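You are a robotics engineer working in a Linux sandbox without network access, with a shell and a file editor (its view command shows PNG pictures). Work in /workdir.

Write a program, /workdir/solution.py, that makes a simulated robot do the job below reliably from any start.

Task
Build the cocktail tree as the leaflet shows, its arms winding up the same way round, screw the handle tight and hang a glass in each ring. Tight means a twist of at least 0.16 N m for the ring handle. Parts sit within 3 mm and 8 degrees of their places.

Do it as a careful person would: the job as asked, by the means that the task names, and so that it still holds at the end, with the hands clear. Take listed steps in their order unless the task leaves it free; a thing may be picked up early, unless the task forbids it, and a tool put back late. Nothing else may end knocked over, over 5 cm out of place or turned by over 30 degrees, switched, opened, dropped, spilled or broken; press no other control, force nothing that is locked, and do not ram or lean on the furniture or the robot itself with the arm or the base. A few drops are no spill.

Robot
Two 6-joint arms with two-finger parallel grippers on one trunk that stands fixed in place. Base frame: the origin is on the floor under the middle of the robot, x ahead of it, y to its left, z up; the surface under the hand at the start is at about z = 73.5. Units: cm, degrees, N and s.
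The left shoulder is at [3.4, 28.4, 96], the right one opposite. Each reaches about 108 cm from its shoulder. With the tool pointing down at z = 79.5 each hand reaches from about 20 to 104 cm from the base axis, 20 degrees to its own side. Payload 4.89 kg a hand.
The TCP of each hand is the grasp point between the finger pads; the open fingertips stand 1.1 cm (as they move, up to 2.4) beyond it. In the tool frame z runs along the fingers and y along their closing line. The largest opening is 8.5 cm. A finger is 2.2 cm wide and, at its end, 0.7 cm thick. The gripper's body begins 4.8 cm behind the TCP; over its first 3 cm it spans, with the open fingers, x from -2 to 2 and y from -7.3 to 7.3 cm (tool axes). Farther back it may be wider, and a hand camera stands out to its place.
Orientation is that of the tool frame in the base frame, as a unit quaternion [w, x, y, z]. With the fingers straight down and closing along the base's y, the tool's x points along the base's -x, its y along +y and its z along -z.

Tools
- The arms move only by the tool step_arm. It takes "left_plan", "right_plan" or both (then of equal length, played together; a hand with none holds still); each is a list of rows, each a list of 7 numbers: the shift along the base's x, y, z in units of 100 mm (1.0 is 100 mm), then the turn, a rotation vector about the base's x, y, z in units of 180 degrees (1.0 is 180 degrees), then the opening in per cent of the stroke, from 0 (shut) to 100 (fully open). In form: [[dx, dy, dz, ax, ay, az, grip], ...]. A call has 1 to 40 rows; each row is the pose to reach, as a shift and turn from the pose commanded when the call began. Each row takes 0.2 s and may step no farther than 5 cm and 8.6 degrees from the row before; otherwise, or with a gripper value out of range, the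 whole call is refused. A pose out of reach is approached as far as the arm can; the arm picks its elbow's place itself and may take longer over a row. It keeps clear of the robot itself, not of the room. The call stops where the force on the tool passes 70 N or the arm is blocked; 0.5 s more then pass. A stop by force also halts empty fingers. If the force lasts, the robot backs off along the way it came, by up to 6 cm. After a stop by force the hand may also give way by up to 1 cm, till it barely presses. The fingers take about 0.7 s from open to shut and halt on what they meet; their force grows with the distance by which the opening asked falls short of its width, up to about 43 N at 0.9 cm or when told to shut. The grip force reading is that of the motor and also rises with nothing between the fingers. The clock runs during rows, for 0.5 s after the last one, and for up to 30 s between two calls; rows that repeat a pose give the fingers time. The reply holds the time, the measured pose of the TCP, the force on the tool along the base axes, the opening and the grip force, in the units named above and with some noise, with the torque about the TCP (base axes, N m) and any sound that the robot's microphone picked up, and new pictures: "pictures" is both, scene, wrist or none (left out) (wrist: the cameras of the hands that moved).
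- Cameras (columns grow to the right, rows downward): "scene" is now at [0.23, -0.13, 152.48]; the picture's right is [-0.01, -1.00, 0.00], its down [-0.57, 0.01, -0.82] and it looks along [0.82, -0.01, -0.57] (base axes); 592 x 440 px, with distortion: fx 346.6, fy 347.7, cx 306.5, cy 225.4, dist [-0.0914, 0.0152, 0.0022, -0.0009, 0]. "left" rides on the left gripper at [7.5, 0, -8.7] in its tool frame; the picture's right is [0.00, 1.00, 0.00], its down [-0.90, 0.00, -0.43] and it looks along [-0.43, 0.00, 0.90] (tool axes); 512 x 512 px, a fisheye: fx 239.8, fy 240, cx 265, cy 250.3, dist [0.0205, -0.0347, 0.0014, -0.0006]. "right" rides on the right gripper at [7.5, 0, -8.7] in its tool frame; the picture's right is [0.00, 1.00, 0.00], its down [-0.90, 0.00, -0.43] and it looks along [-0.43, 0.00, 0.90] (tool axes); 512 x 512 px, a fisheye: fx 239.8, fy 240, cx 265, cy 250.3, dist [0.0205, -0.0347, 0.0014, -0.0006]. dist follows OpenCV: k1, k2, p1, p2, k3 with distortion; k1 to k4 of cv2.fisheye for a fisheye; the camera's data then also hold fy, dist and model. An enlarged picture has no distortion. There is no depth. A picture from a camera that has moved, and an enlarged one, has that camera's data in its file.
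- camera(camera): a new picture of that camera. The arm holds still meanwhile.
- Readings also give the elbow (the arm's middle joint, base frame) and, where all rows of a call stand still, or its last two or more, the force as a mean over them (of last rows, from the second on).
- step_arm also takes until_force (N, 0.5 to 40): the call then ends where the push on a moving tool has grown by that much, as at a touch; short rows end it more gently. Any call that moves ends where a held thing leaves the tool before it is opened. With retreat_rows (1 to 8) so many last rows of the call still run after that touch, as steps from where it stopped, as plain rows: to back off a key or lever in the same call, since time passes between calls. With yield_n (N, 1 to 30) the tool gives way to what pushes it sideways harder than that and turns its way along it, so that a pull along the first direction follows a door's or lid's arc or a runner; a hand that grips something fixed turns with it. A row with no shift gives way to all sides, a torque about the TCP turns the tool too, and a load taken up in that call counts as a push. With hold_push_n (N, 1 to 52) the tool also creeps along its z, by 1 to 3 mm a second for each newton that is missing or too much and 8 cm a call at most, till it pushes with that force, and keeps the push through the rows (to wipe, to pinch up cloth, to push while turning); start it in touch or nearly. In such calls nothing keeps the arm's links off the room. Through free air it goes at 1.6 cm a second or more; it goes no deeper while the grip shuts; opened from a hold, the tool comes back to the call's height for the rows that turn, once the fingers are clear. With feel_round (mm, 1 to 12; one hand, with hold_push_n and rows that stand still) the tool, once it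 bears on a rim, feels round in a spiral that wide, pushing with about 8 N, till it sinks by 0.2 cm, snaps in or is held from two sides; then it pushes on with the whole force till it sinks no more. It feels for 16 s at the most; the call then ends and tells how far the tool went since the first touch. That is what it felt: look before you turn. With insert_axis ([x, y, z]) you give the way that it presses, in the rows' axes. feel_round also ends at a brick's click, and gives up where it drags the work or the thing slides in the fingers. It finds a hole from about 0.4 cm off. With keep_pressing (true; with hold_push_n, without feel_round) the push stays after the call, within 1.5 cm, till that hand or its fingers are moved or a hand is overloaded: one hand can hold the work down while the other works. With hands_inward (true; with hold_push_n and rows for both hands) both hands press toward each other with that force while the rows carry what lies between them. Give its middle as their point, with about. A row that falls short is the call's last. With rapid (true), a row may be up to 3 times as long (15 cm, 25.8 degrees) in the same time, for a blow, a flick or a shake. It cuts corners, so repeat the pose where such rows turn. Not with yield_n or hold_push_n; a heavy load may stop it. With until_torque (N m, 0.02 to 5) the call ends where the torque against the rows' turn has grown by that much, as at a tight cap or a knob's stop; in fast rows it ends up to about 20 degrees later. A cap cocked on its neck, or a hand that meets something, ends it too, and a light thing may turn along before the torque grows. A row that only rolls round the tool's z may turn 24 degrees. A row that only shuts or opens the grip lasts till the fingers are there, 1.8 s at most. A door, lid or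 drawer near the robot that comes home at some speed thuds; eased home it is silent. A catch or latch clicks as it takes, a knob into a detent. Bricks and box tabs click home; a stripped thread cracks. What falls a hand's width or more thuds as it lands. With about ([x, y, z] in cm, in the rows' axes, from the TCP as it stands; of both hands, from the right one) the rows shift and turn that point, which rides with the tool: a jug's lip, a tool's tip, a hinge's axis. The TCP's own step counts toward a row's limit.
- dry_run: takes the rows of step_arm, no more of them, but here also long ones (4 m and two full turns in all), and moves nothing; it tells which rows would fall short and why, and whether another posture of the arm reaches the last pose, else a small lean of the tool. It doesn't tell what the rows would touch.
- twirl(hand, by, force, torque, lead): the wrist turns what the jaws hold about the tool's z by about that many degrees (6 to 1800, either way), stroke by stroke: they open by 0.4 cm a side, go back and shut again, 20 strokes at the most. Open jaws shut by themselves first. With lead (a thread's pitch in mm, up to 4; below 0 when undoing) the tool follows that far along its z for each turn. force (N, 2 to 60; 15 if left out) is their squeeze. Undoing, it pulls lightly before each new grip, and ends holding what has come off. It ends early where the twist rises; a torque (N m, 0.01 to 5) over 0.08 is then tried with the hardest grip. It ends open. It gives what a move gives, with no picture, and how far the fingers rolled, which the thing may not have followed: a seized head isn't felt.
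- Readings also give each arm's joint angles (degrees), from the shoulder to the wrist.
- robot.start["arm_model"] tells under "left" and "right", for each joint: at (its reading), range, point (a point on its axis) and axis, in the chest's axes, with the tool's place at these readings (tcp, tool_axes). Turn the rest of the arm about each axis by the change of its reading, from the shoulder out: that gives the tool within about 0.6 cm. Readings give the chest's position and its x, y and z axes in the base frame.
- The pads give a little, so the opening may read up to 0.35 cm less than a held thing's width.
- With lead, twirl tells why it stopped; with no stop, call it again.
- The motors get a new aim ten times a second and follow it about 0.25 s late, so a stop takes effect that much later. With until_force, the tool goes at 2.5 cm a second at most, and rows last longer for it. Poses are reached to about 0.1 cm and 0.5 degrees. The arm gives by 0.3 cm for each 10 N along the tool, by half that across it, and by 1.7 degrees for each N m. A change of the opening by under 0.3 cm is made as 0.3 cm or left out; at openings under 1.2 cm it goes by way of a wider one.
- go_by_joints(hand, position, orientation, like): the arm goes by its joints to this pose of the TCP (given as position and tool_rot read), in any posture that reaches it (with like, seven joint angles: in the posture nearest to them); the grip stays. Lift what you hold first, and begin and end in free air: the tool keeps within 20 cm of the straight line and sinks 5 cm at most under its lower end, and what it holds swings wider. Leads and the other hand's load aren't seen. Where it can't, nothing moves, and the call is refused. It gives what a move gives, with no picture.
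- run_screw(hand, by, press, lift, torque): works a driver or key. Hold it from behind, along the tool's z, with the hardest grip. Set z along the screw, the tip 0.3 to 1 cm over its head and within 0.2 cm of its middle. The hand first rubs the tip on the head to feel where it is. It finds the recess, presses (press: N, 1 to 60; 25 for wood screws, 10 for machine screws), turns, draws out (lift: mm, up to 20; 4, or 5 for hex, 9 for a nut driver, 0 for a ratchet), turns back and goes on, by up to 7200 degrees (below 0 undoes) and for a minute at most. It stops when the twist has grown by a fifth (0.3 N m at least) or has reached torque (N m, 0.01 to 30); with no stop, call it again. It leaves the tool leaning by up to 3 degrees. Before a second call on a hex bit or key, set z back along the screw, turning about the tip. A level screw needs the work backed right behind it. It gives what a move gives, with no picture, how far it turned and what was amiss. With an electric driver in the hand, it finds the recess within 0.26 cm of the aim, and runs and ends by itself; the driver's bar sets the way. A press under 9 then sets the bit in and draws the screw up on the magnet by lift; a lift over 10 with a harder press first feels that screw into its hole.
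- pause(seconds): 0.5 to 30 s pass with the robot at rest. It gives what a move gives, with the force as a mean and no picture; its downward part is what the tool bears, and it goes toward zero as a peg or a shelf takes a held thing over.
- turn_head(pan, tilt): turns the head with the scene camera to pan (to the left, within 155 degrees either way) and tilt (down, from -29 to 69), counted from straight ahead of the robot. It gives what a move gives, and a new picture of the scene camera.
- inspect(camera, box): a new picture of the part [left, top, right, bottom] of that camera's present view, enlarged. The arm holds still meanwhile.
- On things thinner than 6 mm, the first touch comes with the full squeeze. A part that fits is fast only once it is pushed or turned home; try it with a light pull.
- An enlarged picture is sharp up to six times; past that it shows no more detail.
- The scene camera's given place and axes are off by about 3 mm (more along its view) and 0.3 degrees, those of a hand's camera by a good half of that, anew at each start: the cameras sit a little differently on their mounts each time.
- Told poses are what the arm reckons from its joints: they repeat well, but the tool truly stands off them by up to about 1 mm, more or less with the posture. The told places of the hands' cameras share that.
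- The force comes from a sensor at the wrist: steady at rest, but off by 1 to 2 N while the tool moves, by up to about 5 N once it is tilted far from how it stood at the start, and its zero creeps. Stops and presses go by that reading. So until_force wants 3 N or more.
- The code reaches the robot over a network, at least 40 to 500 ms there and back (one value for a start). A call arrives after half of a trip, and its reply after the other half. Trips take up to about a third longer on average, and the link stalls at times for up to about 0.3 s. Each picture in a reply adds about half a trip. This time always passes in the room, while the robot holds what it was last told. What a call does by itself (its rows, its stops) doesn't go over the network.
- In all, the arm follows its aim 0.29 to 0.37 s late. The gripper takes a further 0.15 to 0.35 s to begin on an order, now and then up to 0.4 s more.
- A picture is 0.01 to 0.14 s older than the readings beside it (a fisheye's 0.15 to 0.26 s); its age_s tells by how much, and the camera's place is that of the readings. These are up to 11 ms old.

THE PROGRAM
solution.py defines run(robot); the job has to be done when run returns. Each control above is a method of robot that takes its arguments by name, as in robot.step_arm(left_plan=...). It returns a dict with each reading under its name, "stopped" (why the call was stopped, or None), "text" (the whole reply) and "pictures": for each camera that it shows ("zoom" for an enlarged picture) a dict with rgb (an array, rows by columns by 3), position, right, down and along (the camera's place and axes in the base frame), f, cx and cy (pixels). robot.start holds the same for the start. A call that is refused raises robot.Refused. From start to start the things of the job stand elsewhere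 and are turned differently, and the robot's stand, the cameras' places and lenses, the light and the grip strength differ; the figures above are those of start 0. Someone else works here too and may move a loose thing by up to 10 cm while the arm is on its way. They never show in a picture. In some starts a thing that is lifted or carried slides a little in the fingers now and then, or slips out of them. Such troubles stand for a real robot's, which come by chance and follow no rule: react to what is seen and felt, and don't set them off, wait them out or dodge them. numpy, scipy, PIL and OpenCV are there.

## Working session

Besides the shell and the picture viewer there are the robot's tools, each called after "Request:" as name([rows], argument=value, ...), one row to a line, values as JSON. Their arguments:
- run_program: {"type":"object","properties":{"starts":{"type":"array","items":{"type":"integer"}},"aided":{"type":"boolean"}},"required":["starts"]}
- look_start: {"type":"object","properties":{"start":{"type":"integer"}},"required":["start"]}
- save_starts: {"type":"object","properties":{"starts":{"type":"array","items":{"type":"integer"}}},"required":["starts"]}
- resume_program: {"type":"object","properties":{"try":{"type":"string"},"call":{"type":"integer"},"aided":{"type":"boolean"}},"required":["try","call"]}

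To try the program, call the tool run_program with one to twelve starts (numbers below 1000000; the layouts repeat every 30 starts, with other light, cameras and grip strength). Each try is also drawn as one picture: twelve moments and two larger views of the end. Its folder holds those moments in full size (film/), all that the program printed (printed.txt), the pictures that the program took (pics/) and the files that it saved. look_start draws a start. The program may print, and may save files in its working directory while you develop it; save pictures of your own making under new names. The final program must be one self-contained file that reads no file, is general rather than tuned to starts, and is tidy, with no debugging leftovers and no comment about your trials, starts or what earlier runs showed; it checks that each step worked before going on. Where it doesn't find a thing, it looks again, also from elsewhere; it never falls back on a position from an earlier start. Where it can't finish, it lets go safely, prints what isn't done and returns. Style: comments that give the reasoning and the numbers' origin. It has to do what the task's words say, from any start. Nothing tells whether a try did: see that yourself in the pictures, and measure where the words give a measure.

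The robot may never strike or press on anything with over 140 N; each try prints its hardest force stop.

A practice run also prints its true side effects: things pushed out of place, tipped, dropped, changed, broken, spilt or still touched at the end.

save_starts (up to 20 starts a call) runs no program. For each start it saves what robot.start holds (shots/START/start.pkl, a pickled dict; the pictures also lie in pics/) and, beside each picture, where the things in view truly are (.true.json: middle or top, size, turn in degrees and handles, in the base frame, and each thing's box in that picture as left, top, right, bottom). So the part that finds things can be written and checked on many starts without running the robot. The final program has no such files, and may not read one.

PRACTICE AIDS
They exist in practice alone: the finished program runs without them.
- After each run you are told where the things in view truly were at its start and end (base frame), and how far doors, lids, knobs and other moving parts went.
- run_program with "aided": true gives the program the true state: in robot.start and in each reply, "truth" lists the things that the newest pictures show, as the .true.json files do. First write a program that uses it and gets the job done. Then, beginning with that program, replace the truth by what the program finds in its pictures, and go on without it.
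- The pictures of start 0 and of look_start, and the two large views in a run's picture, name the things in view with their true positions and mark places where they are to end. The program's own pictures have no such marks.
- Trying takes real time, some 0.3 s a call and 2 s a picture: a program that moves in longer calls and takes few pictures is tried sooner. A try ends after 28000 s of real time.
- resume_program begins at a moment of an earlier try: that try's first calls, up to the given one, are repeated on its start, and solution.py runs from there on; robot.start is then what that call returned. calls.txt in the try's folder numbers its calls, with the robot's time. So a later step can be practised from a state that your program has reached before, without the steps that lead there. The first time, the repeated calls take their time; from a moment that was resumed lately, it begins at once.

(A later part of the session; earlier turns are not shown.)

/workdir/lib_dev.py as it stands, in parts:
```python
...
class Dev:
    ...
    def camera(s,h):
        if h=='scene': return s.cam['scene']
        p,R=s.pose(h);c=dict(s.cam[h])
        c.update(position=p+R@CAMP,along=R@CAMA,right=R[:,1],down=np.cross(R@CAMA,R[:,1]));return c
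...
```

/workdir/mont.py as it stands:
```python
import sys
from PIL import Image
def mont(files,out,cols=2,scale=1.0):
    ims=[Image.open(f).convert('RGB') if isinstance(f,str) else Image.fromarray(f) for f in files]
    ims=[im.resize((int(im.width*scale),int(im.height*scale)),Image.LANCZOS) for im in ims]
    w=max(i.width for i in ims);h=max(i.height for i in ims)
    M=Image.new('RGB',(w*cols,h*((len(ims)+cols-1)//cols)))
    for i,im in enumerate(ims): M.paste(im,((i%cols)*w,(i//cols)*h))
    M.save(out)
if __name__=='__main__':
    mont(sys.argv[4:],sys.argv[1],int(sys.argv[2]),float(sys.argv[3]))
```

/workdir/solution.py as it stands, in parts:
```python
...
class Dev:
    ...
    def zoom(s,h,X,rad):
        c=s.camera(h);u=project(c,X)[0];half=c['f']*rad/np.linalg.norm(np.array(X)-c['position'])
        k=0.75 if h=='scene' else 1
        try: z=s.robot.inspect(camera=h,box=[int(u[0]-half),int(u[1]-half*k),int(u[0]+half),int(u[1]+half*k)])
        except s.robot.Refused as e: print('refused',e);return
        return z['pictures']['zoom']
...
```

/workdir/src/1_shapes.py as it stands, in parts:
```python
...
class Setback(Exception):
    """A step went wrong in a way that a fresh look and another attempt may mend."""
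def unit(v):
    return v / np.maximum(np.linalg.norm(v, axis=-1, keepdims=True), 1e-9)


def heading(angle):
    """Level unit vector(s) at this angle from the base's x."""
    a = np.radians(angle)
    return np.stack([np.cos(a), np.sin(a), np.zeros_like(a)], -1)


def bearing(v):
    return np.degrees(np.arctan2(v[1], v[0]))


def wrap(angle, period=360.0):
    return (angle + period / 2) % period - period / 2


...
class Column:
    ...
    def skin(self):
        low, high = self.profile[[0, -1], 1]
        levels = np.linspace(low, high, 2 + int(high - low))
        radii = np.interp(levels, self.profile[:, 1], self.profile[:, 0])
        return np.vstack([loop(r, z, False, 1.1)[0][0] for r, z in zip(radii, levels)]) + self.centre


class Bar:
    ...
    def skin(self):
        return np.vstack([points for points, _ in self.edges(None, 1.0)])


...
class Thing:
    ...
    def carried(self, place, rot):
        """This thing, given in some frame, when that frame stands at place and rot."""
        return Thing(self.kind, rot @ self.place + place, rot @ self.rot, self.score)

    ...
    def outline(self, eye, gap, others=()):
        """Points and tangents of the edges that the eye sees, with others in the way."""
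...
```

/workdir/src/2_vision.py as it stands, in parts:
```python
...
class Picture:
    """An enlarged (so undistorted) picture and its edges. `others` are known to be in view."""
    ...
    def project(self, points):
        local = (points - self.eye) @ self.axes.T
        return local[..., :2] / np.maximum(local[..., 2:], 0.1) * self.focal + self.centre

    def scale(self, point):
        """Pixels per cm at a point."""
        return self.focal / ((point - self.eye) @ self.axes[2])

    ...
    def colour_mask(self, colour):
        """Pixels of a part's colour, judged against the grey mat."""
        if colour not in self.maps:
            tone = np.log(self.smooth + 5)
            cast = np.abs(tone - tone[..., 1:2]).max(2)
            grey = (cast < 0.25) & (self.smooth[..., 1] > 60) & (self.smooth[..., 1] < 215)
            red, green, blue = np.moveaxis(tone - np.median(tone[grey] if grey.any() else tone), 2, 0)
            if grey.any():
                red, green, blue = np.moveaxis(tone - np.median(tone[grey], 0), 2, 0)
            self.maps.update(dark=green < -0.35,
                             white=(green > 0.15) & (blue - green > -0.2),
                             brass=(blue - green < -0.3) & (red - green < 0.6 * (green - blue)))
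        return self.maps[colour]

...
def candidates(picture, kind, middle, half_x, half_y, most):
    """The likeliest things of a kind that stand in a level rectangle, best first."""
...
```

View /workdir/tmp/m.png

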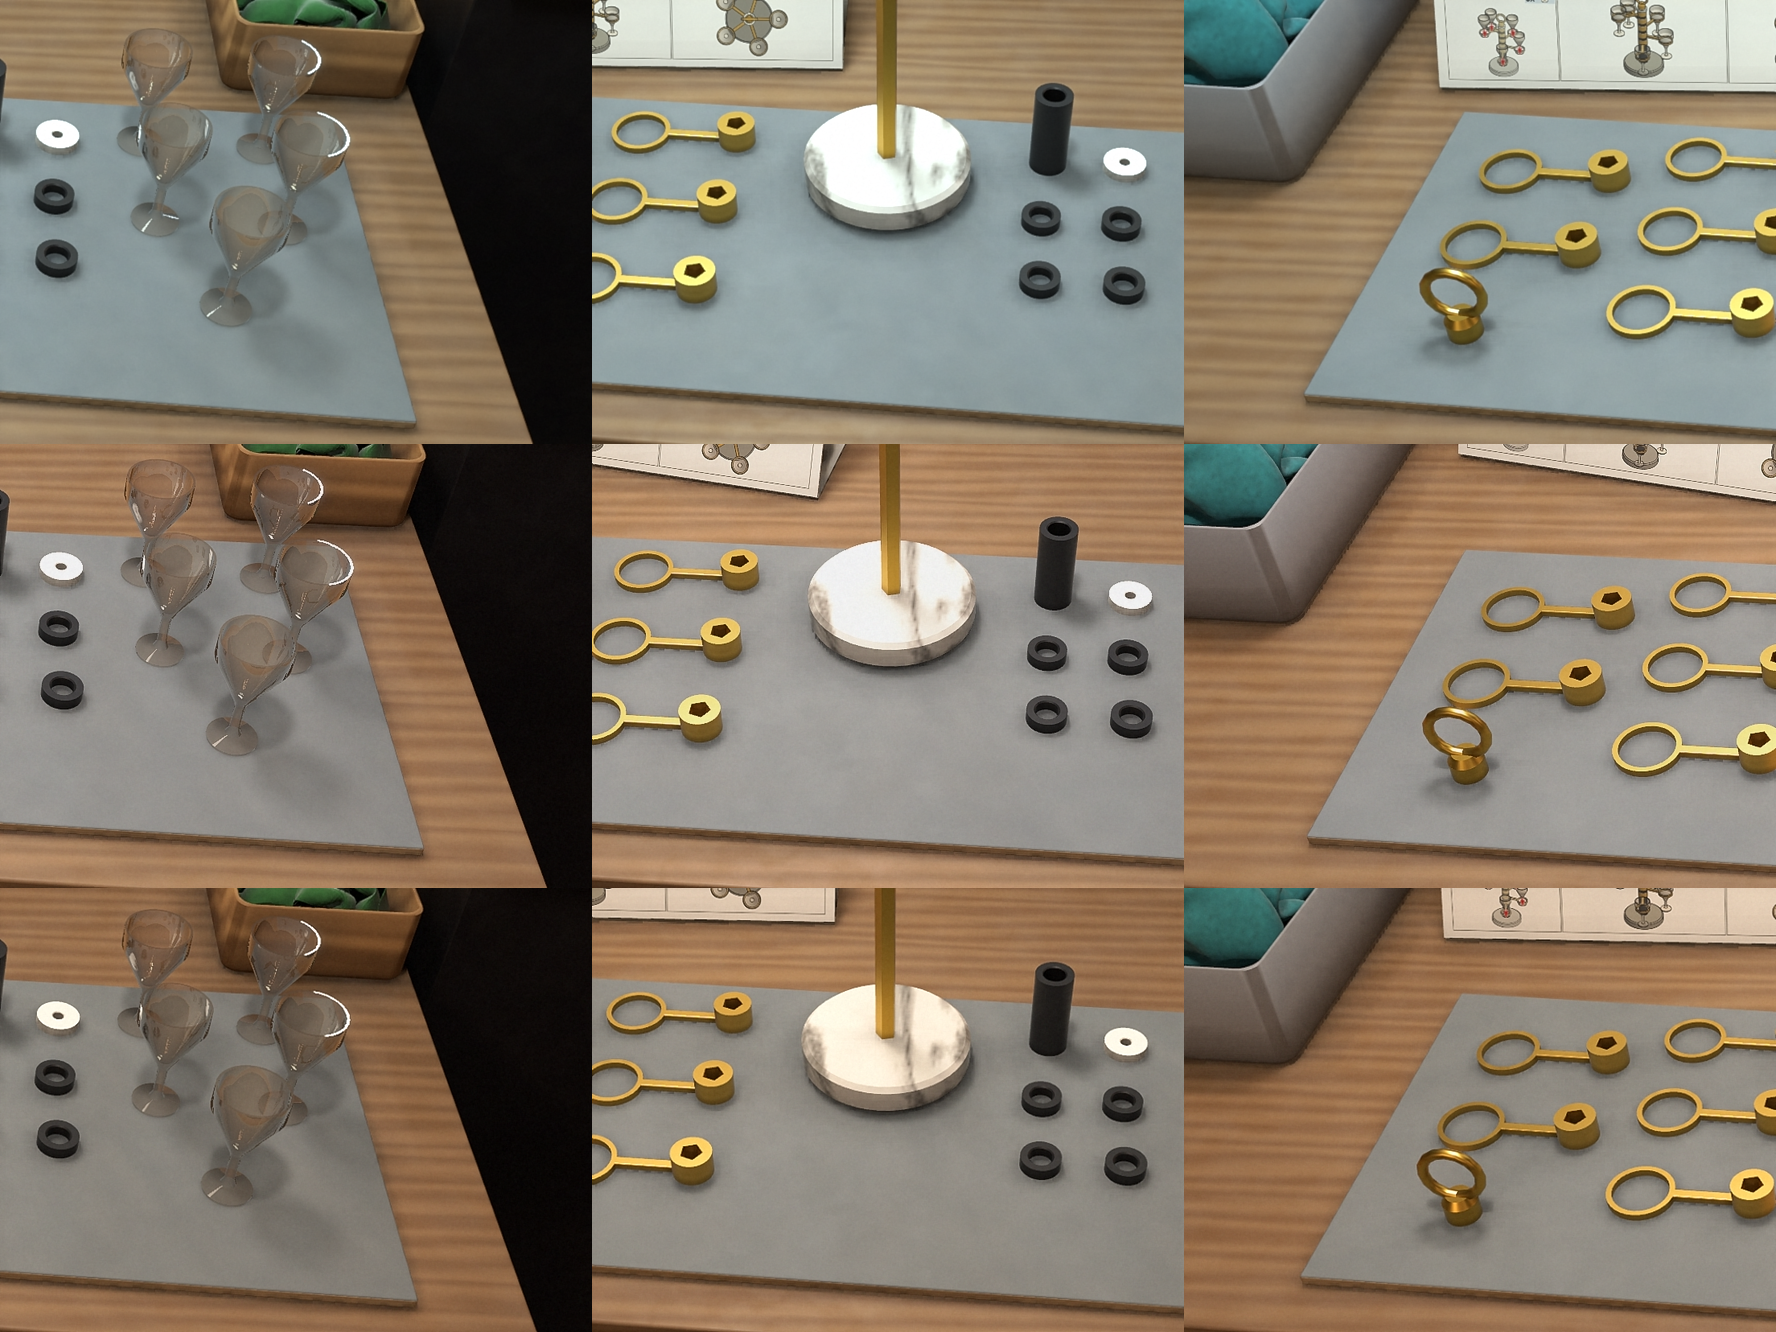

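```bash
cd /workdir && cat > build.sh <<'EOF'
#!/bin/bash
# usage: ./build.sh [dev files...]
cd /workdir
python3 - "$@" <<'PY'
import sys,glob
parts=[open(f).read().strip('\n') for f in sorted(glob.glob('src/[0-9]_*.py'))+sys.argv[1:]]
open('solution.py','w').write('\n\n\n'.join(parts)+'\n')
PY
python3 -c "import ast;ast.parse(open('/workdir/solution.py').read())"
EOF
chmod +x build.sh
cat > devlib.py <<'EOF'
import glob,json,types,sys
import numpy as np, cv2
from PIL import Image
def source():
    m=types.ModuleType('S')
    src='\n\n'.join(open(f).read() for f in sorted(glob.glob('/workdir/src/[0-9]_*.py')))
    open('/workdir/tmp/_all.py','w').write(src)
    exec(compile(src,'/workdir/tmp/_all.py','exec'),m.__dict__)
    return m
def load(f):
    f=f[:-4] if f.endswith('.png') else f
    p=json.load(open(f+'.json'));p['rgb']=np.array(Image.open(f+'.png').convert('RGB'));return p
def draw(pic,things,z=1,label=True):
    im=cv2.resize(pic.rgb,None,fx=z,fy=z,interpolation=cv2.INTER_CUBIC)
    for t in things:
        pts,_=t.outline(pic.eye,max(0.05,5/pic.scale(t.middle)/z),[o for o in pic.others])
        for u in (pic.project(pts)+0.5)*z-0.5:
            cv2.circle(im,(int(u[0]*8),int(u[1]*8)),6,(255,0,0),-1,cv2.LINE_AA,3)
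        if label:
            u=pic.project(t.place)*z
            cv2.putText(im,'%s %.2f'%(t.kind.name[-6:],t.score),(int(u[0])-30,int(u[1])+28),0,0.42,(0,0,255),1,cv2.LINE_AA)
    return im
EOF
python3 - <<'EOF'
import re
s=open('/workdir/src/2_vision.py').read()
s=s.replace("""            red, green, blue = np.moveaxis(tone - np.median(tone[grey] if grey.any() else tone), 2, 0)
            if grey.any():
                red, green, blue = np.moveaxis(tone - np.median(tone[grey], 0), 2, 0)
""","""            mat = np.median(tone[grey], 0) if grey.any() else np.median(tone)
            red, green, blue = np.moveaxis(tone - mat, 2, 0)
""")
open('/workdir/src/2_vision.py','w').write(s)
EOF
cat > t_survey.py <<'EOF'
import time,glob,sys
from devlib import *
from mont import mont
S=source()
ims=[]
for st in sys.argv[1:]:
    for f,y in zip(sorted(glob.glob(f'runs/{st}/pics/*zoom.png')),(-28,8,44)):
        pic=S.Picture(load(f));allf=[]
        for kind,most in ((S.BASE,1),(S.SLEEVE,2),(S.SPACER,5),(S.COLLAR,2),(S.ARM,6),(S.HANDLE,2),(S.GLASS,7)):
            t0=time.time()
            c=S.candidates(pic,kind,np.array([80,y,74.4]),20,20,most)
            print(st,y,kind.name,'%.1fs'%(time.time()-t0),' '.join('(%.1f,%.1f,%.0f|%.2f)'%(*t.place[:2],t.yaw,t.score) for t in c))
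            allf+=[t for t in c if t.score>0.3]
        ims.append(draw(pic,allf))
mont(ims,'tmp/m.png',3)
EOF
python3 t_survey.py 009_start5 009_start9
```

```text
009_start5 -28 base 0.1s 
009_start5 -28 long sleeve 0.2s (98.5,-26.9,-0|0.45) (74.8,-9.4,0|0.32)
009_start5 -28 short spacer 0.2s (74.9,-10.4,-0|0.67) (81.9,-10.4,-0|0.66) (97.5,-26.8,0|0.46) (96.1,-30.0,0|0.40) (99.5,-24.1,0|0.22)
009_start5 -28 top collar 0.1s (89.3,-10.9,0|0.73)
009_start5 -28 ring arm 0.0s 
009_start5 -28 ring handle 0.0s 
009_start5 -28 glass 0.4s (89.8,-17.9,-0|0.57) (80.4,-18.4,-0|0.55) (71.4,-22.8,0|0.55) (89.6,-27.8,-0|0.54) (80.3,-28.3,-0|0.52) (95.9,-32.3,0|0.37) (86.9,-22.3,-0|0.31)
009_start5 8 base 0.2s (87.0,9.0,0|0.53)
009_start5 8 long sleeve 0.1s (89.3,-4.4,0|0.70) (74.5,-3.9,0|0.41)
009_start5 8 short spacer 0.1s (81.9,-3.9,-0|0.65) (81.9,-10.4,-0|0.65) (75.0,-3.9,-0|0.65) (74.9,-10.4,-0|0.64) (97.6,-4.9,0|0.58)
009_start5 8 top collar 0.1s (89.3,-10.9,-0|0.73) (86.7,3.5,0|0.37)
009_start5 8 ring arm 1.6s (90.0,22.4,85|0.61) (81.1,22.4,86|0.53) (72.2,22.4,89|0.43) (97.9,9.4,21|0.30) (94.7,10.5,-21|0.22) (81.5,27.4,25|0.22)
009_start5 8 ring handle 0.2s (81.0,22.1,34|0.42) (89.9,22.0,36|0.40)
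009_start5 8 glass 0.4s (80.7,21.3,0|0.37) (81.0,6.5,0|0.36) (93.1,21.8,0|0.36) (90.0,7.6,-0|0.33) (80.1,-5.4,0|0.33) (94.6,11.0,0|0.32) (86.2,2.9,0|0.31)
009_start5 44 base 0.2s (100.1,44.2,0|0.13)
009_start5 44 long sleeve 0.1s (98.4,55.6,-0|0.24) (67.7,42.8,-0|0.21)
009_start5 44 short spacer 0.1s (68.9,42.6,0|0.49) (88.2,37.7,-0|0.37) (79.0,37.7,-0|0.36) (72.8,46.1,-0|0.25) (99.5,58.0,-0|0.20)
009_start5 44 top collar 0.1s (100.6,47.4,-0|0.40) (100.5,54.0,0|0.39)
009_start5 44 ring arm 1.5s (87.1,37.2,89|0.62) (78.2,37.3,89|0.61) (70.2,43.3,20|0.47) (73.7,45.8,-48|0.24) (80.8,31.7,-175|0.20) (89.7,31.0,-179|0.15)
009_start5 44 ring handle 0.2s (86.8,37.1,54|0.37) (77.9,37.2,178|0.37)
009_start5 44 glass 0.3s (87.1,52.5,-0|0.34) (67.3,41.2,-0|0.34) (96.0,36.1,-0|0.34) (93.8,54.3,0|0.33) (94.1,44.7,0|0.30) (90.8,29.8,-0|0.29) (89.8,38.0,-0|0.28)
009_start9 -28 base 0.1s 
009_start9 -28 long sleeve 0.2s (76.0,-9.8,0|0.32) (91.1,-28.1,0|0.28)
009_start9 -28 short spacer 0.2s (83.2,-10.8,-0|0.70) (76.2,-10.8,0|0.69) (98.8,-27.5,-0|0.45) (91.1,-18.0,-0|0.28) (99.5,-19.9,0|0.20)
009_start9 -28 top collar 0.1s (90.8,-11.3,-0|0.73)
009_start9 -28 ring arm 0.0s 
009_start9 -28 ring handle 0.0s 
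009_start9 -28 glass 0.3s (91.5,-18.3,0|0.57) (91.5,-28.4,0|0.55) (82.0,-18.9,-0|0.55) (72.9,-23.4,-0|0.55) (82.0,-29.0,-0|0.53) (89.0,-22.8,0|0.33) (89.3,-34.4,-0|0.27)
009_start9 8 base 0.2s (88.1,8.9,0|0.53)
009_start9 8 long sleeve 0.1s (90.8,-4.7,0|0.71) (75.7,-4.2,0|0.38)
009_start9 8 short spacer 0.1s (83.2,-4.3,0|0.68) (83.2,-10.8,-0|0.68) (76.2,-10.8,0|0.67) (76.1,-4.3,0|0.67) (99.1,-5.2,-0|0.59)
009_start9 8 top collar 0.1s (90.7,-11.3,-0|0.73) (88.0,3.2,-0|0.37)
009_start9 8 ring arm 1.4s (91.0,22.3,90|0.62) (81.9,22.3,90|0.58) (72.9,22.2,90|0.47) (96.2,8.4,39|0.24) (98.7,10.7,-24|0.22) (72.8,25.7,-22|0.11)
009_start9 8 ring handle 0.2s (82.2,22.0,12|0.43) (90.9,22.0,36|0.39)
009_start9 8 glass 0.4s (81.9,6.4,-0|0.35) (92.5,23.9,0|0.35) (81.4,21.3,-0|0.33) (94.6,12.6,0|0.33) (87.7,-6.4,0|0.31) (92.3,7.5,0|0.30) (81.3,-5.5,-0|0.30)
009_start9 44 base 0.1s 
009_start9 44 long sleeve 0.1s (87.9,64.3,-0|0.28) (68.6,42.1,0|0.24)
009_start9 44 short spacer 0.1s (70.0,43.7,0|0.45) (89.0,37.7,-0|0.36) (79.8,37.7,-0|0.35) (99.8,61.1,0|0.31) (73.6,46.2,-0|0.27)
009_start9 44 top collar 0.0s 
009_start9 44 ring arm 1.5s (87.8,37.3,90|0.64) (78.8,37.2,90|0.63) (70.6,43.4,16|0.47) (73.6,45.1,-37|0.22) (81.4,31.6,-174|0.22) (71.8,25.2,5|0.11)
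009_start9 44 ring handle 0.2s (69.7,43.2,89|0.68) (87.8,37.0,45|0.37)
009_start9 44 glass 0.3s (67.8,41.1,-0|0.32) (80.6,27.8,0|0.28) (91.6,30.7,0|0.26) (95.3,36.8,0|0.26) (77.6,31.6,-0|0.26) (93.8,52.8,-0|0.25) (71.5,26.7,-0|0.25)
```

View /workdir/tmp/m.png

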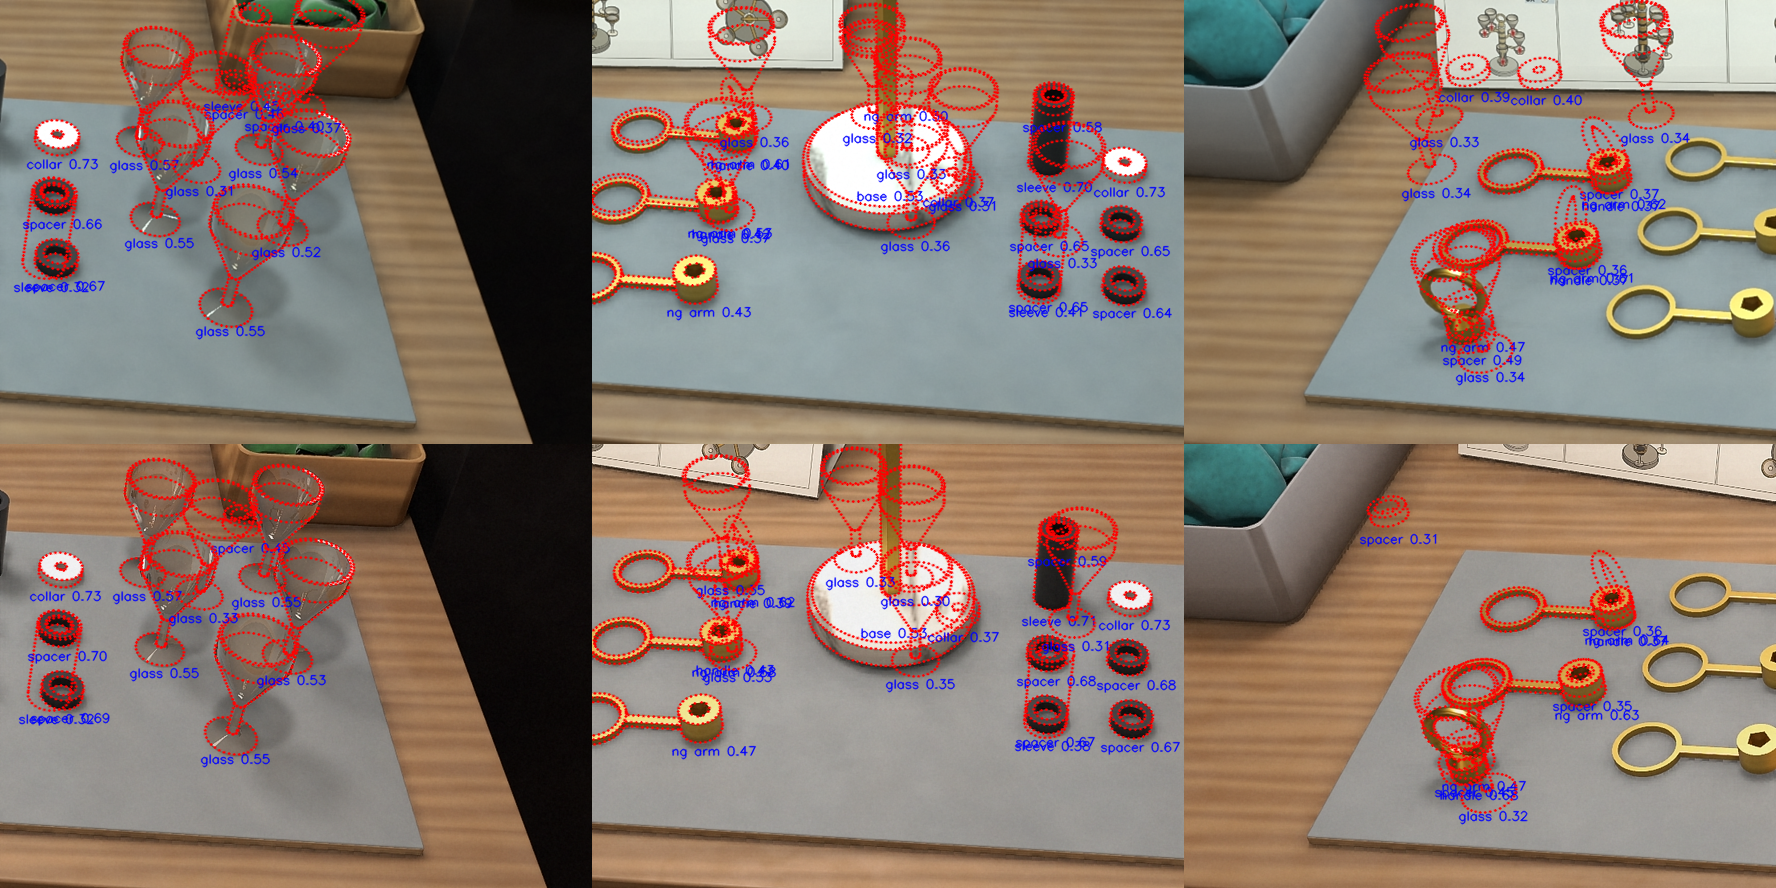

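```bash
cd /workdir && python3 - <<'EOF'
import pickle,numpy as np
np.set_printoptions(precision=2,suppress=True,linewidth=150)
s=pickle.load(open('shots/0/start.pkl','rb'))
print([k for k in s])
for h in ('left','right'):
    m=s['arm_model'][h]
    for k,v in m.items(): print(h,k,np.array(v).tolist())
for i in (1,7,13):
    s=pickle.load(open(f'shots/{i}/start.pkl','rb'));print(s['chest position'],s['left_position'],s['right_position'],s['head pan, tilt'],s['left_elbow'])
print({k:(v if k!='rgb' else v.shape) for k,v in s['pictures']['left'].items()})
EOF
ls runs/006_start0/film; sed -n 1,12p runs/006_start0/printed.txt
```

```text
['stopped', 'text', 'clock', 'left_position', 'left_tool_rot', 'left_wrist_force', 'left_wrist_torque', 'left_width', 'left_grasp_force', 'left_joint angles', 'left_elbow', 'right_position', 'right_tool_rot', 'right_wrist_force', 'right_wrist_torque', 'right_width', 'right_grasp_force', 'right_joint angles', 'right_elbow', 'chest position', 'chest axes', 'head pan, tilt', 'pictures', 'arm_model']
left at [10.9, 3.28, 0.0, 103.2, 106.5, 90.08, 10.93]
left range [[-170.0, 170.0], [-95.0, 112.0], [0.0, 0.0], [2.0, 164.0], [-66.0, 273.0], [-170.0, 170.0], [-175.0, 175.0]]
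left point [[6.0, 42.0, 0.0], [3.39, 28.45, 0.0], [3.39, 28.45, 0.0], [8.25, 40.85, 42.43], [45.17, 33.74, 31.31], [42.76, 21.27, 31.31], [52.59, 19.39, 21.32]]
left axis [[0.0, 0.0, -1.0], [0.1892, 0.9819, 0.0], [0.0, 0.0, 0.0], [0.1892, 0.9819, 0.0], [-0.1892, -0.9819, 0.0], [0.9819, -0.1892, 0.0004], [-0.0007, -0.0013, 1.0]]
left slides [False, False, False, False, False, False, False]
left tcp [52.6, 19.41, 7.11]
left tool_axes [[-1.0, -0.0004, -0.0007], [-0.0004, 1.0, 0.0013], [0.0007, 0.0013, -1.0]]
right at [-6.04, 13.5, 0.0, 91.94, 105.47, 90.02, -5.99]
right range [[-170.0, 170.0], [-95.0, 112.0], [0.0, 0.0], [2.0, 164.0], [-66.0, 273.0], [-170.0, 170.0], [-175.0, 175.0]]
right point [[6.0, -42.0, 0.0], [7.45, -28.28, 0.0], [7.45, -28.28, 0.0], [15.94, -42.35, 41.33], [53.52, -46.32, 30.89], [54.85, -33.69, 30.89], [64.8, -34.75, 20.89]]
right axis [[0.0, 0.0, 1.0], [0.1052, 0.9945, 0.0], [0.0, 0.0, 0.0], [0.1052, 0.9945, 0.0], [-0.1052, -0.9945, 0.0], [-0.9945, 0.1052, -0.0004], [0.0004, -0.0003, -1.0]]
right slides [False, False, False, False, False, False, False]
right tcp [64.81, -34.75, 6.69]
right tool_axes [[-1.0, 0.0008, -0.0004], [0.0008, 1.0, -0.0003], [0.0004, -0.0003, -1.0]]
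[-0.01, 0.01, 96.0] [69.88, 26.31, 101.38] [54.44, -26.29, 104.6] [4.0, 42.3] [22.4, 40.72, 135.18]
[0.01, 0.0, 96.01] [56.12, 25.65, 103.7] [62.89, -26.66, 100.71] [7.5, 43.8] [9.19, 41.1, 138.41]
[0.01, 0.01, 96.02] [53.07, 17.99, 110.71] [63.21, -29.17, 103.23] [10.0, 40.7] [7.9, 40.91, 138.4]
{'position': array([ 45.42,  17.99, 119.41]), 'right': array([ 0.,  1., -0.]), 'down': array([ 0.9 , -0.  ,  0.43]), 'along': array([ 0.43, -0.  , -0.9 ]), 'f': 239.8, 'cx': 265.0, 'cy': 250.3, 'fy': 240.0, 'dist': array([ 0.02, -0.03,  0.  , -0.  ]), 'model': 'fisheye', 'age_s': 0.223, 'rgb': (512, 512, 3)}
00_0s.png
01_3s.png
02_3s.png
03_8s.png
04_16s.png
05_23s.png
06_29s.png
07_37s.png
08_45s.png
09_51s.png
10_58s.png
11_60s.png
right -> [ 50. -45. 105.] err [ 0.    0.01 -0.07] [ 0.11 -0.23  0.  ] F [0.6, 0.0, -0.3] w 8.52 
left -> [ 60.  25. 110.] err [0.02 0.04 0.02] [-0.07  0.25 -0.06] F [1.0, -1.2, -0.1] w 8.52 
left -> [ 60.02  25.04 108.  ] err [-0.01 -0.03 -0.02] [ 0.08 -0.01  0.14] F [1.0, -1.3, 0.3] w 8.52 
left -> [ 78.13  12.54 107.98] err [-0.06 -0.04  0.08] [0.22 0.   0.15] F [0.6, -1.4, 0.6] w 8.52 
{'position': array([ 67.66,  16.34, 110.82]), 'right': array([0.3391, 0.9407, 0.003 ]), 'down': array([ 0.4629, -0.1696,  0.87  ]), 'along': array([ 0.819 , -0.2937, -0.493 ]), 'f': 1754.5, 'cx': 259.7, 'cy': 262.2, 'age_s': 0.18}
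[10.7, 24.0, 0.0, 84.8, 143.4, 84.9, -7.6]
left -> [ 78.07  12.5  108.  ] err [ 0.02  0.04 -0.1 ] [-0.17 -0.12  0.06] F [0.8, -1.7, 0.3] w 8.52 
left -> [ 83.96  18.37 107.98] err [-0.    0.01  0.04] [-0.23 -0.02 -0.46] F [-0.2, -2.0, 0.0] w 8.52 
{'position': array([ 80.26,  29.01, 110.72]), 'right': array([0.9422, 0.3351, 0.0016]), 'down': array([ 0.1623, -0.4606,  0.8727]), 'along': array([ 0.2931, -0.822 , -0.4883]), 'f': 1728.3, 'cx': 255.8, 'cy': 265.4, 'age_s': 0.203}
[-2.3, 34.7, 0.0, 63.0, 109.4, 56.6, -69.2]
left -> [ 83.96  18.38 108.  ] err [-0.02  0.02  0.01] [-0.   -0.13  0.14] F [-0.4, -1.8, -0.1] w 8.52 
left -> [ 77.17   4.48 106.14] err [ 0.03 -0.06  0.01] [-0.02 -0.31 -0.03] F [1.2, -1.3, -0.1] w 8.52 
```

View /workdir/runs/006_start0/film.png

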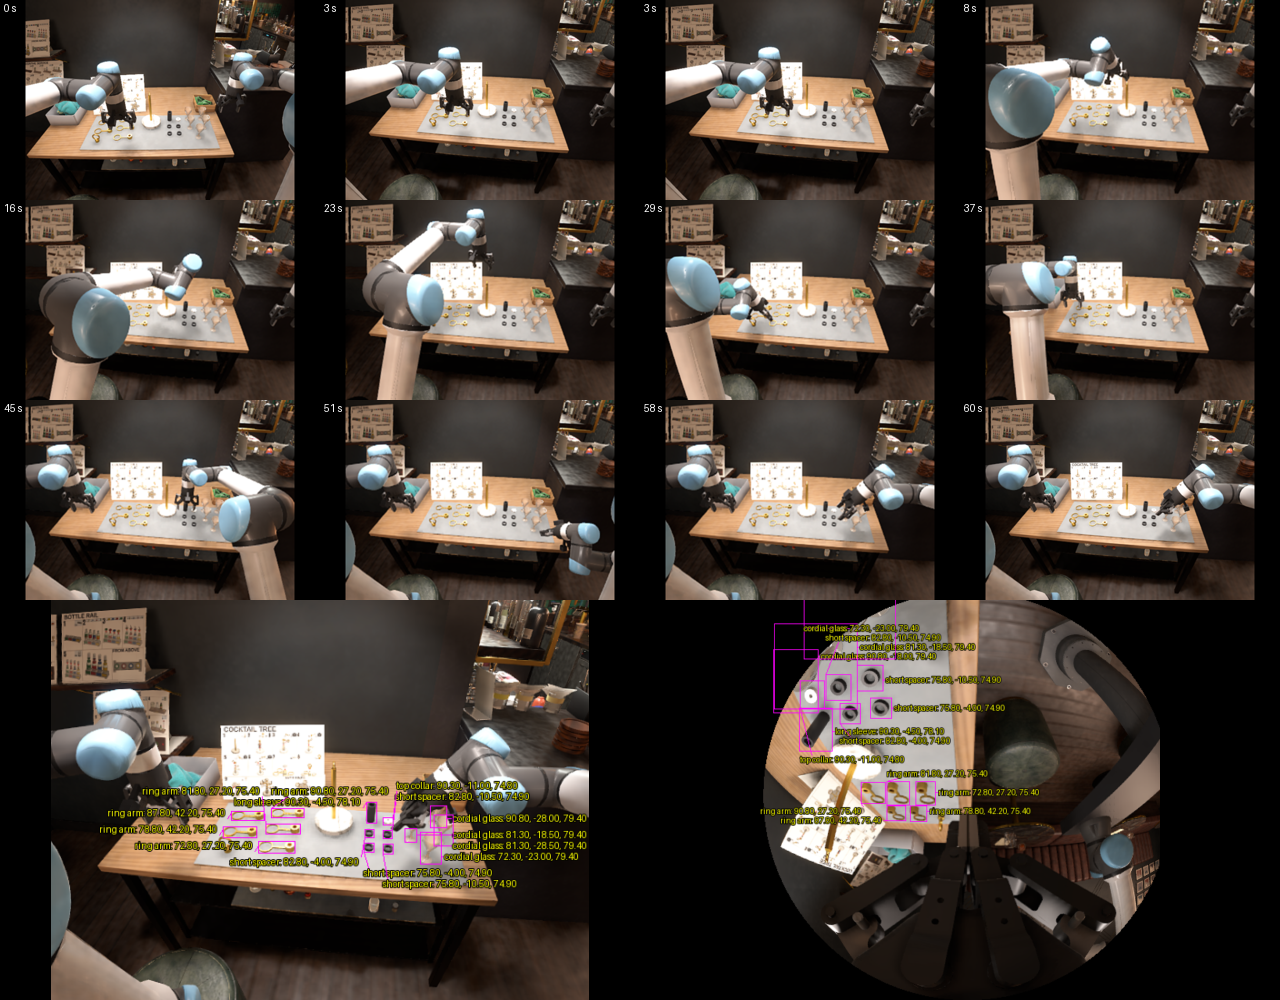

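```bash
cd /workdir && cat > src/3_motion.py <<'EOF'
# ---------------------------------------------------------------------------------------------
# Motion. A pose is [x, y, z, yaw, lean]. The fingers always close along a level line, square to
# the yaw. At lean 0 they point down; a positive lean swings their tips towards the yaw and puts
# the hand's camera underneath, a negative one swings them away and puts the camera on top.

RISE = np.array([0.0, 0.0, 1.0, 0.0, 0.0])

# The arms' measures, as robot.start['arm_model'] gives them.
SHOULDER = np.array([6.0, 42.0, 0.0])     # where the first two joints' axes meet, from the chest
UPPER_ARM, FOREARM, WRIST_OFFSET, WRIST_LINK, TOOL_LENGTH = 42.5, 39.2, 13.4, 10.0, 24.2
ROLL_LIMIT = 171.0    # the last joint stops at 175
LINK_RADIUS = 5.0     # generous for the forearm and the wrist's housings
STROKE = 8.5
PAD_HALF_WIDTH = 1.1

FAST, STEADY, SLOW = 4.5, 2.5, 0.8        # cm a row
CLUTTER_HEIGHT = 25.0                     # the leaflet, the tallest thing beside the mat, is 23


def attitude(pose):
    """Rotation matrices of poses; their columns are the tool's axes."""
    yaw, lean = pose[..., 3], np.radians(pose[..., 4:])
    along, across = heading(yaw) * np.sin(lean) - UP * np.cos(lean), heading(yaw + 90)
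    return np.stack([np.cross(across, along), across, along], -1)


def finger_reach(width):
    """How far the fingertips stand beyond the TCP: they swing on links 5.7 long."""
    return np.sqrt(5.7 ** 2 - (width / 2 - 0.55) ** 2) - 3.27


def hand_boxes(width):
    """Low and high corners of boxes, in the tool's frame, that cover the hand's +y half."""
    half, tip = width / 2, finger_reach(width)
    boxes = np.array([[-1.1, half, tip - 3.8, 1.1, half + 1.1, tip],              # pad
                      [-1.5, half, tip - 5.6, 1.5, half + 3.3, tip - 3.2],        # finger's root
                      [-2.0, 0.0, tip - 7.5, 2.0, min(half + 4.3, 7.3), tip - 5.6],
                      [-2.0, 0.0, -9.8, 2.0, 7.1, tip - 7.5],                     # knuckles
                      [-3.8, 0.0, -15.0, 3.8, 3.8, -8.0],                         # body
                      [-5.5, 0.0, -11.7, 10.0, 1.7, -8.0]])                       # camera's bracket
    return boxes[:, :3], boxes[:, 3:]


def grip_poses(thing, yaws, lean):
    """Poses that take an upright thing from these yaws.

    A leaning pad dips with one corner; that corner goes beside the thing's axis, so the pads
    bear on it along an upright line even where it is only 1 cm high.
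    """
    yaws, kind, slant = np.asarray(yaws, float), thing.kind, np.radians(lean)
    tip, corner = finger_reach(kind.width), PAD_HALF_WIDTH * np.clip(lean / 35, -1, 1)
    ahead = tip * np.sin(slant) - corner * np.cos(slant)
    dip = tip * np.cos(slant) + PAD_HALF_WIDTH * abs(np.sin(slant))
    places = thing.place + UP * (kind.height - kind.bite + dip) - ahead * heading(yaws)
    return np.concatenate([places, yaws[..., None], np.full_like(yaws, lean)[..., None]], -1)


def fill_in(corners, pace):
    """Poses along straight legs, at most `pace` cm and 7 degrees apart (a row allows 8.6)."""
    legs = []
    for a, b in itertools.pairwise(corners):
        count = max(np.linalg.norm((b - a)[:3]) / pace, np.linalg.norm((b - a)[3:]) / 7, 1)
        legs.append(np.linspace(a, b, 1 + int(np.ceil(count)))[1:])
    return legs


class Room:
    """What a hand keeps clear of: known things, the table, and unknown clutter round the kit."""

    def __init__(self, things, mat, free_area):
        self.points = np.vstack([thing.skin for thing in things] + [np.zeros(3)])
        self.nearest, self.mat, (self.low, self.high) = cKDTree(self.points), mat, free_area

    def over_clutter(self, points):
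        x, y, z = np.moveaxis(points, -1, 0)
        inside = np.minimum.reduce([self.high[0] - x, self.high[1] - y, y - self.low[1]])
        return np.maximum.reduce([inside, self.low[0] - x, z - self.mat - CLUTTER_HEIGHT])

    def clearance(self, points):
        return np.minimum.reduce([self.nearest.query(points, distance_upper_bound=10)[0],
                                  points[..., 2] - self.mat, self.over_clutter(points)])


def enlarge(robot, name, lens, local, radius):
    """Enlarged picture of a ball about a point, which is given in the camera's frame."""
    size = np.array(lens['rgb'].shape[1::-1])
    off_axis = np.hypot(*local[:2]) + 1e-9
    angle = np.arctan2(off_axis, local[2])
    if lens.get('model') == 'fisheye':
        spread, stretch = angle, 1.0
    else:
        spread, stretch = np.tan(angle), 1 / np.cos(angle)
    spread *= 1 + lens['dist'][0] * spread ** 2 + lens['dist'][1] * spread ** 4
    # Past six times an enlargement shows no more detail.
    share = np.clip(2 * lens['f'] * stretch * radius / np.linalg.norm(local) / size[0], 1 / 6, 0.9)
    half = share * size / 2
    middle = np.clip([lens['cx'], lens['cy']] + lens['f'] * spread * local[:2] / off_axis, half, size - half)
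    box = [int(v) for v in (*(middle - half), *(middle + half))]
    return robot.inspect(camera=name, box=box)['pictures']['zoom']


class Hand:
    """One arm with its gripper and camera. `load` is what it holds, in the tool's frame."""

    def __init__(self, robot, side):
        self.robot, self.side, self.reply = robot, side, robot.start
        self.outward = 1 if side == 'left' else -1
        self.shoulder = robot.start['chest position'] + SHOULDER * [1, self.outward, 1]
        # In front of the shoulder and to the side: out of the head camera's view of the table.
        self.rest = np.r_[self.shoulder + [42, 14 * self.outward, 8], 0, 0]
        self.load, self.opening = None, STROKE
        self.take_measured_pose()
        self.lens = robot.start['pictures'][side]
        self.camera_place = (self.lens['position'] - self.place) @ self.rot
        self.camera_axes = np.array([self.lens[axis] for axis in ('right', 'down', 'along')]) @ self.rot
        self.mount_error = np.zeros(3)

    def reading(self, name):
        return np.asarray(self.reply[f'{self.side}_{name}'])

    @property
    def place(self):
        return self.reading('position')

    @property
    def rot(self):
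        return Rotation.from_quat(np.roll(self.reading('tool_rot'), -1)).as_matrix()

    @property
    def held(self):
        """The load, where it is in the room."""
        return self.load.carried(self.place, self.rot)

    def take_measured_pose(self):
        rot = self.rot
        self.aim = self.place, rot
        yaw = bearing(rot[:, 1]) - 90
        lean = np.degrees(np.arctan2(rot[:, 2] @ heading(yaw), -rot[2, 2]))
        self.pose = self.unwound(np.r_[self.place, yaw, lean])

    def posture(self, poses):
        """For poses: the arm's spare reach, the last joint's roll, the bearing of the arm's plane,
        and points along its forearm and wrist."""
        _, across, along = np.moveaxis(attitude(poses), -1, 0)
        wrist = poses[..., :3] - TOOL_LENGTH * along
        x, y, _ = np.moveaxis(wrist - self.shoulder, -1, 0)
        aside = np.arcsin(np.minimum(WRIST_OFFSET / np.hypot(x, y), 1))
        plane = np.degrees(np.arctan2(y, x) + self.outward * aside)
        forward, normal = heading(plane), heading(plane + 90)
        link = unit(np.cross(along, normal))
        roll = np.degrees(np.arctan2(-(across * link).sum(-1), (across * np.cross(link, along)).sum(-1)))
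        joint = wrist - WRIST_LINK * link
        end = joint + self.outward * WRIST_OFFSET * normal
        span = np.linalg.norm(end - self.shoulder, axis=-1)
        bend = np.arccos(np.clip((UPPER_ARM ** 2 + span ** 2 - FOREARM ** 2) / (2 * UPPER_ARM * span), -1, 1))
        slope = (np.arcsin((end - self.shoulder)[..., 2] / span) + bend)[..., None]
        elbow = self.shoulder + UPPER_ARM * (forward * np.cos(slope) + UP * np.sin(slope))
        links = [(end, elbow, np.linspace(0, 0.6, 7)), (end, joint, np.linspace(-0.15, 1, 5)),
                 (joint, wrist, np.linspace(-0.3, 1, 5)), (wrist, poses[..., :3], np.linspace(-0.12, 0.3, 4))]
        points = np.stack([a + (b - a) * share for a, b, shares in links for share in shares], -2)
        return UPPER_ARM + FOREARM - span, roll, plane, points

    def unwound(self, pose):
        """The pose with its yaw counted as the last joint counts it, which cannot turn past its stop."""
        _, roll, plane, _ = self.posture(pose)
        return np.r_[pose[:3], plane + roll + wrap(pose[3] - plane - roll), pose[4]]

    def clearance(self, poses, room, width, load=None):
        """Least gap to the room at each pose, up to 4 cm; negative where the arm cannot get there."""
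        spare, roll, _, links = self.posture(poses)
        gaps = np.full(len(poses), -9.0)
        good = (spare > 0.3) & (np.abs(roll) < ROLL_LIMIT)
        if not good.any():
            return gaps
        places, rots = poses[good, :3], attitude(poses[good])
        low, high = hand_boxes(width)

        def in_room(points):
            return places[:, None] + points @ rots.transpose(0, 2, 1)

        corners = np.array([[(x, y, z) for x in (a[0], b[0]) for y in (-b[1], b[1]) for z in (a[2], b[2])]
                            for a, b in zip(low, high)])
        gap = np.minimum.reduce([room.clearance(links[good]).min(1) - LINK_RADIUS,
                                 room.over_clutter(in_room(np.vstack(corners))).min(1),
                                 in_room(np.vstack(corners[2:]))[..., 2].min(1) - room.mat])
        if load is not None:
            gap = np.minimum(gap, room.clearance(in_room(load.skin[::2])).min(1))
        # The boxes lie within 12 cm of a point 7 cm behind the TCP.
        pairs = cKDTree(places - 7 * rots[..., 2]).sparse_distance_matrix(room.nearest, 16, output_type='ndarray')
        local = np.einsum('ni,nij->nj', room.points[pairs['j']] - places[pairs['i']], rots[pairs['i']])
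        local[:, 1] = np.abs(local[:, 1])
        outside = np.maximum(np.maximum(low - local[:, None], local[:, None] - high), 0)
        np.minimum.at(gap, pairs['i'], np.linalg.norm(outside, axis=2).min(1))
        gaps[good] = np.minimum(gap, 4.0)
        return gaps

    def route(self, goal, room):
        """Corners of the shortest clear way that goes up, across (perhaps swerving home) and down."""
        start, goal = self.unwound(self.pose), self.unwound(goal)
        ends = self.clearance(np.array([start, goal]), room, self.opening, self.load)
        ends[0] = max(ends[0], 0.0)
        ways = [[start, goal]]
        for level in np.arange(min(start[2], goal[2]), room.mat + 50, 6.0):
            up, over = (pose + RISE * max(0, level - pose[2]) for pose in (start, goal))
            ways.append([start, up, over, goal])
            for swerve, share, upright in itertools.product((12, 28), (0.15, 0.5, 0.85), (1, 0)):
                between = up + (over - up) * share
                between[:2] += swerve * unit((self.shoulder - between[:3])[:2])
                between[4] *= upright
                ways.append([start, up, between, over, goal])
        for way in sorted(ways, key=lambda way: np.linalg.norm(np.diff(way, axis=0) * [1, 1, 1, 0.2, 0.2], axis=1).sum()):
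            poses = np.vstack(fill_in(way, 2.5))
            spare, roll, _, _ = self.posture(poses)
            if spare.min() < 0.3 or np.abs(roll).max() > ROLL_LIMIT or np.abs(np.diff(roll)).max(initial=0) > 60:
                continue
            # The way may be as tight as its ends where it leaves them, but widens to 2.5 cm.
            away = np.linalg.norm(poses[:, None, :3] - np.array([start, goal])[:, :3], axis=2)
            wanted = np.clip((ends - 0.3 + 0.12 * away).min(1), 0.1, 2.5)
            if (self.clearance(poses, room, self.opening, self.load) >= wanted).all():
                return [b for a, b in itertools.pairwise(way) if np.abs(b - a).max() > 0.01]
        raise Setback(f'the {self.side} hand finds no clear way')

    def play(self, poses, **options):
        """Run through close-set poses. Returns why the robot stopped early, if it did."""
        while len(poses):
            place, rot = self.aim
            turns = Rotation.from_matrix(attitude(poses[:40]) @ rot.T).as_rotvec() / np.pi
            # A rotation vector is unambiguous only below half a turn.
            count = np.append(np.linalg.norm(turns, axis=1) > 0.9, True).argmax()
            rows = np.c_[(poses[:count, :3] - place) / 10, turns[:count], np.full(count, 100 * self.opening / STROKE)]
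            self.reply = self.robot.step_arm(**{f'{self.side}_plan': rows.tolist()}, **options)
            if self.reply['stopped']:
                self.take_measured_pose()
                return self.reply['stopped']
            # Rows count from the commanded pose, which is never told. Reckon it from the rows, and
            # blend in the measured pose: fully where they differ by more than the arm's 0.1 cm.
            self.pose, poses = poses[count - 1], poses[count:]
            place, rot = self.pose[:3], attitude(self.pose)
            shift, turn = self.place - place, Rotation.from_matrix(self.rot @ rot.T).as_rotvec()
            trust = 1.0 if np.linalg.norm(shift) > 0.12 or np.linalg.norm(turn) > 0.012 else 0.3
            self.aim = place + trust * shift, Rotation.from_rotvec(trust * turn).as_matrix() @ rot
        return None

    def move(self, *corners, pace=STEADY, **options):
        """Go straight from corner to corner, halting at each, as the arm follows 0.35 s late."""
        legs = fill_in([self.pose, *map(self.unwound, corners)], pace)
        halts = [np.vstack([leg, leg[-1], leg[-1]]) for leg in legs[:-1]]
        return self.play(np.vstack(halts + legs[-1:]), **options)

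    def go(self, *corners, pace=STEADY):
        """A move that nothing should stop."""
        stopped = corners and self.move(*corners, pace=pace)
        if stopped:
            raise Setback(f'the {self.side} hand was stopped: {stopped}')

    def travel(self, goal, room):
        self.go(*self.route(goal, room), pace=FAST if self.load is None else STEADY)

    def set_opening(self, width):
        self.opening = float(np.clip(width, 0, STROKE))
        self.play(np.array([self.pose, self.pose]))

    def pose_for(self, goal, yaw=None):
        """The pose that stands the load upright at the goal's place, and at its yaw if none is given."""
        axis = self.load.rot[:, 2]
        pose = np.array([0, 0, 0, 0, np.degrees(np.arctan2(-axis[0], -axis[2]))])
        pose[3] = goal.yaw - bearing(attitude(pose) @ self.load.rot[:, 0]) if yaw is None else yaw
        pose[:3] = goal.place - attitude(pose) @ self.load.place
        return pose

    def look(self, point, radius, others=()):
        local = self.camera_axes @ ((point - self.place) @ self.rot - self.camera_place)
        shot = enlarge(self.robot, self.side, self.lens, local, radius)
        return Picture(shot, self.rot @ self.mount_error, others)
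EOF
cat > t_kin.py <<'EOF'
from devlib import *
import pickle,kin,time
np.set_printoptions(precision=2,suppress=True,linewidth=170)
S=source()
class R: start=pickle.load(open('shots/0/start.pkl','rb'))
for side in ('left','right'):
    H=S.Hand(R,side);print(side,H.pose,H.camera_place,H.camera_axes[2])
    for pose in ([83,10,100,0,0],[83,10,90,120,-52],[83,10,90,-150,-52],[75,-4,77,170,-52],[88,16,105,-20,40],[83.3,10.7,105.4,100,0]):
        pose=np.array(pose,float);p=H.unwound(pose)
        q=None
        for x in np.vstack(S.fill_in([H.pose,p],5)): q,ok=kin.ik(side,x[:3],S.attitude(x),q)
        sp,roll,plane,pts=H.posture(p)
        P=kin.fk(side,q)[2]
        print(p,ok,q,'spare %.2f roll %.1f plane %.1f'%(sp,roll,plane),'true spare %.2f'%(81.7-np.sqrt(42.5**2+39.2**2+2*42.5*39.2*np.cos(np.radians(q[2])))),pts[0]-P[3])
EOF
python3 t_kin.py
```

```text
left [ 52.6   19.41 103.11  -0.     0.  ] [ 7.44  0.05 -8.71] [-0.43  0.    0.9 ]
[ 83.  10. 100.  -0.   0.] True [13.31 51.21 36.49 87.7  90.   13.32] spare 4.09 roll 13.3 plane -13.3 true spare 4.10 [ 0.16  0.68 -0.  ]
[ 83.  10.  90. 120. -52.] True [  1.75  45.89  86.18 166.04  47.93 135.16] spare 21.99 roll 135.2 plane -1.8 true spare 22.00 [ 0.02  0.69 -0.01]
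[  83.   10.   90. -150.  -52.] True [  23.95   51.01   76.46  164.46  129.58 -139.77] spare 17.48 roll -139.8 plane -24.0 true spare 17.49 [ 0.29  0.64 -0.  ]
[  75.   -4.   77. -190.  -52.] True [  28.63   60.22   86.9   197.61  104.58 -168.27] spare 22.34 roll -168.3 plane -28.6 true spare 22.35 [ 0.34  0.61 -0.  ]
[ 88.  16. 105. -20.  40.] True [  6.1   35.38  74.64 149.19  81.12 -10.73] spare 16.69 roll -10.7 plane -6.1 true spare 16.70 [ 0.08  0.7  -0.  ]
[ 83.3  10.7 105.4 100.    0. ] True [ 12.79  53.    25.21  78.2   90.   112.8 ] spare 1.96 roll 112.8 plane -12.8 true spare 1.97 [ 0.15  0.68 -0.  ]
right [ 64.82 -34.74 102.7    0.     0.  ] [ 7.51  0.1  -8.73] [-0.43 -0.    0.9 ]
[ 83.  10. 100.   0.   0.] False [25.53 83.94  2.   51.3  89.55 25.71] spare -4.96 roll -25.7 plane 25.7 true spare 0.01 [ 0.69 -0.12 20.94]
[ 83.  10.  90. 120. -52.] False [ 37.37  93.29   2.    64.1  141.51 -81.52] spare -4.30 roll 78.0 plane 37.4 true spare 0.01 [ 3.46  1.87 16.59]
[  83.   10.   90. -150.  -52.] True [ 24.63  55.21  71.08 178.18  85.77 176.69] spare 15.19 roll -176.7 plane 24.6 true spare 15.19 [ 0.3  -0.64 -0.01]
[ 75.  -4.  77. 170. -52.] True [  27.55   58.42   90.2   194.05  118.71 -154.67] spare 23.98 roll 154.7 plane 27.5 true spare 23.98 [ 0.32 -0.63 -0.01]
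[ 88.  16. 105. -20.  40.] False [ 34.74  83.54   2.    90.02 121.24  46.15] spare -3.98 roll -47.5 plane 34.9 true spare 0.01 [ 1.24  0.26 15.36]
[ 83.3  10.7 105.4 100.    0. ] False [  25.55   93.37    2.   -699.75   89.01  -73.78] spare -7.46 roll 74.0 plane 26.0 true spare 0.01 [ 1.01  0.5  39.77]
```

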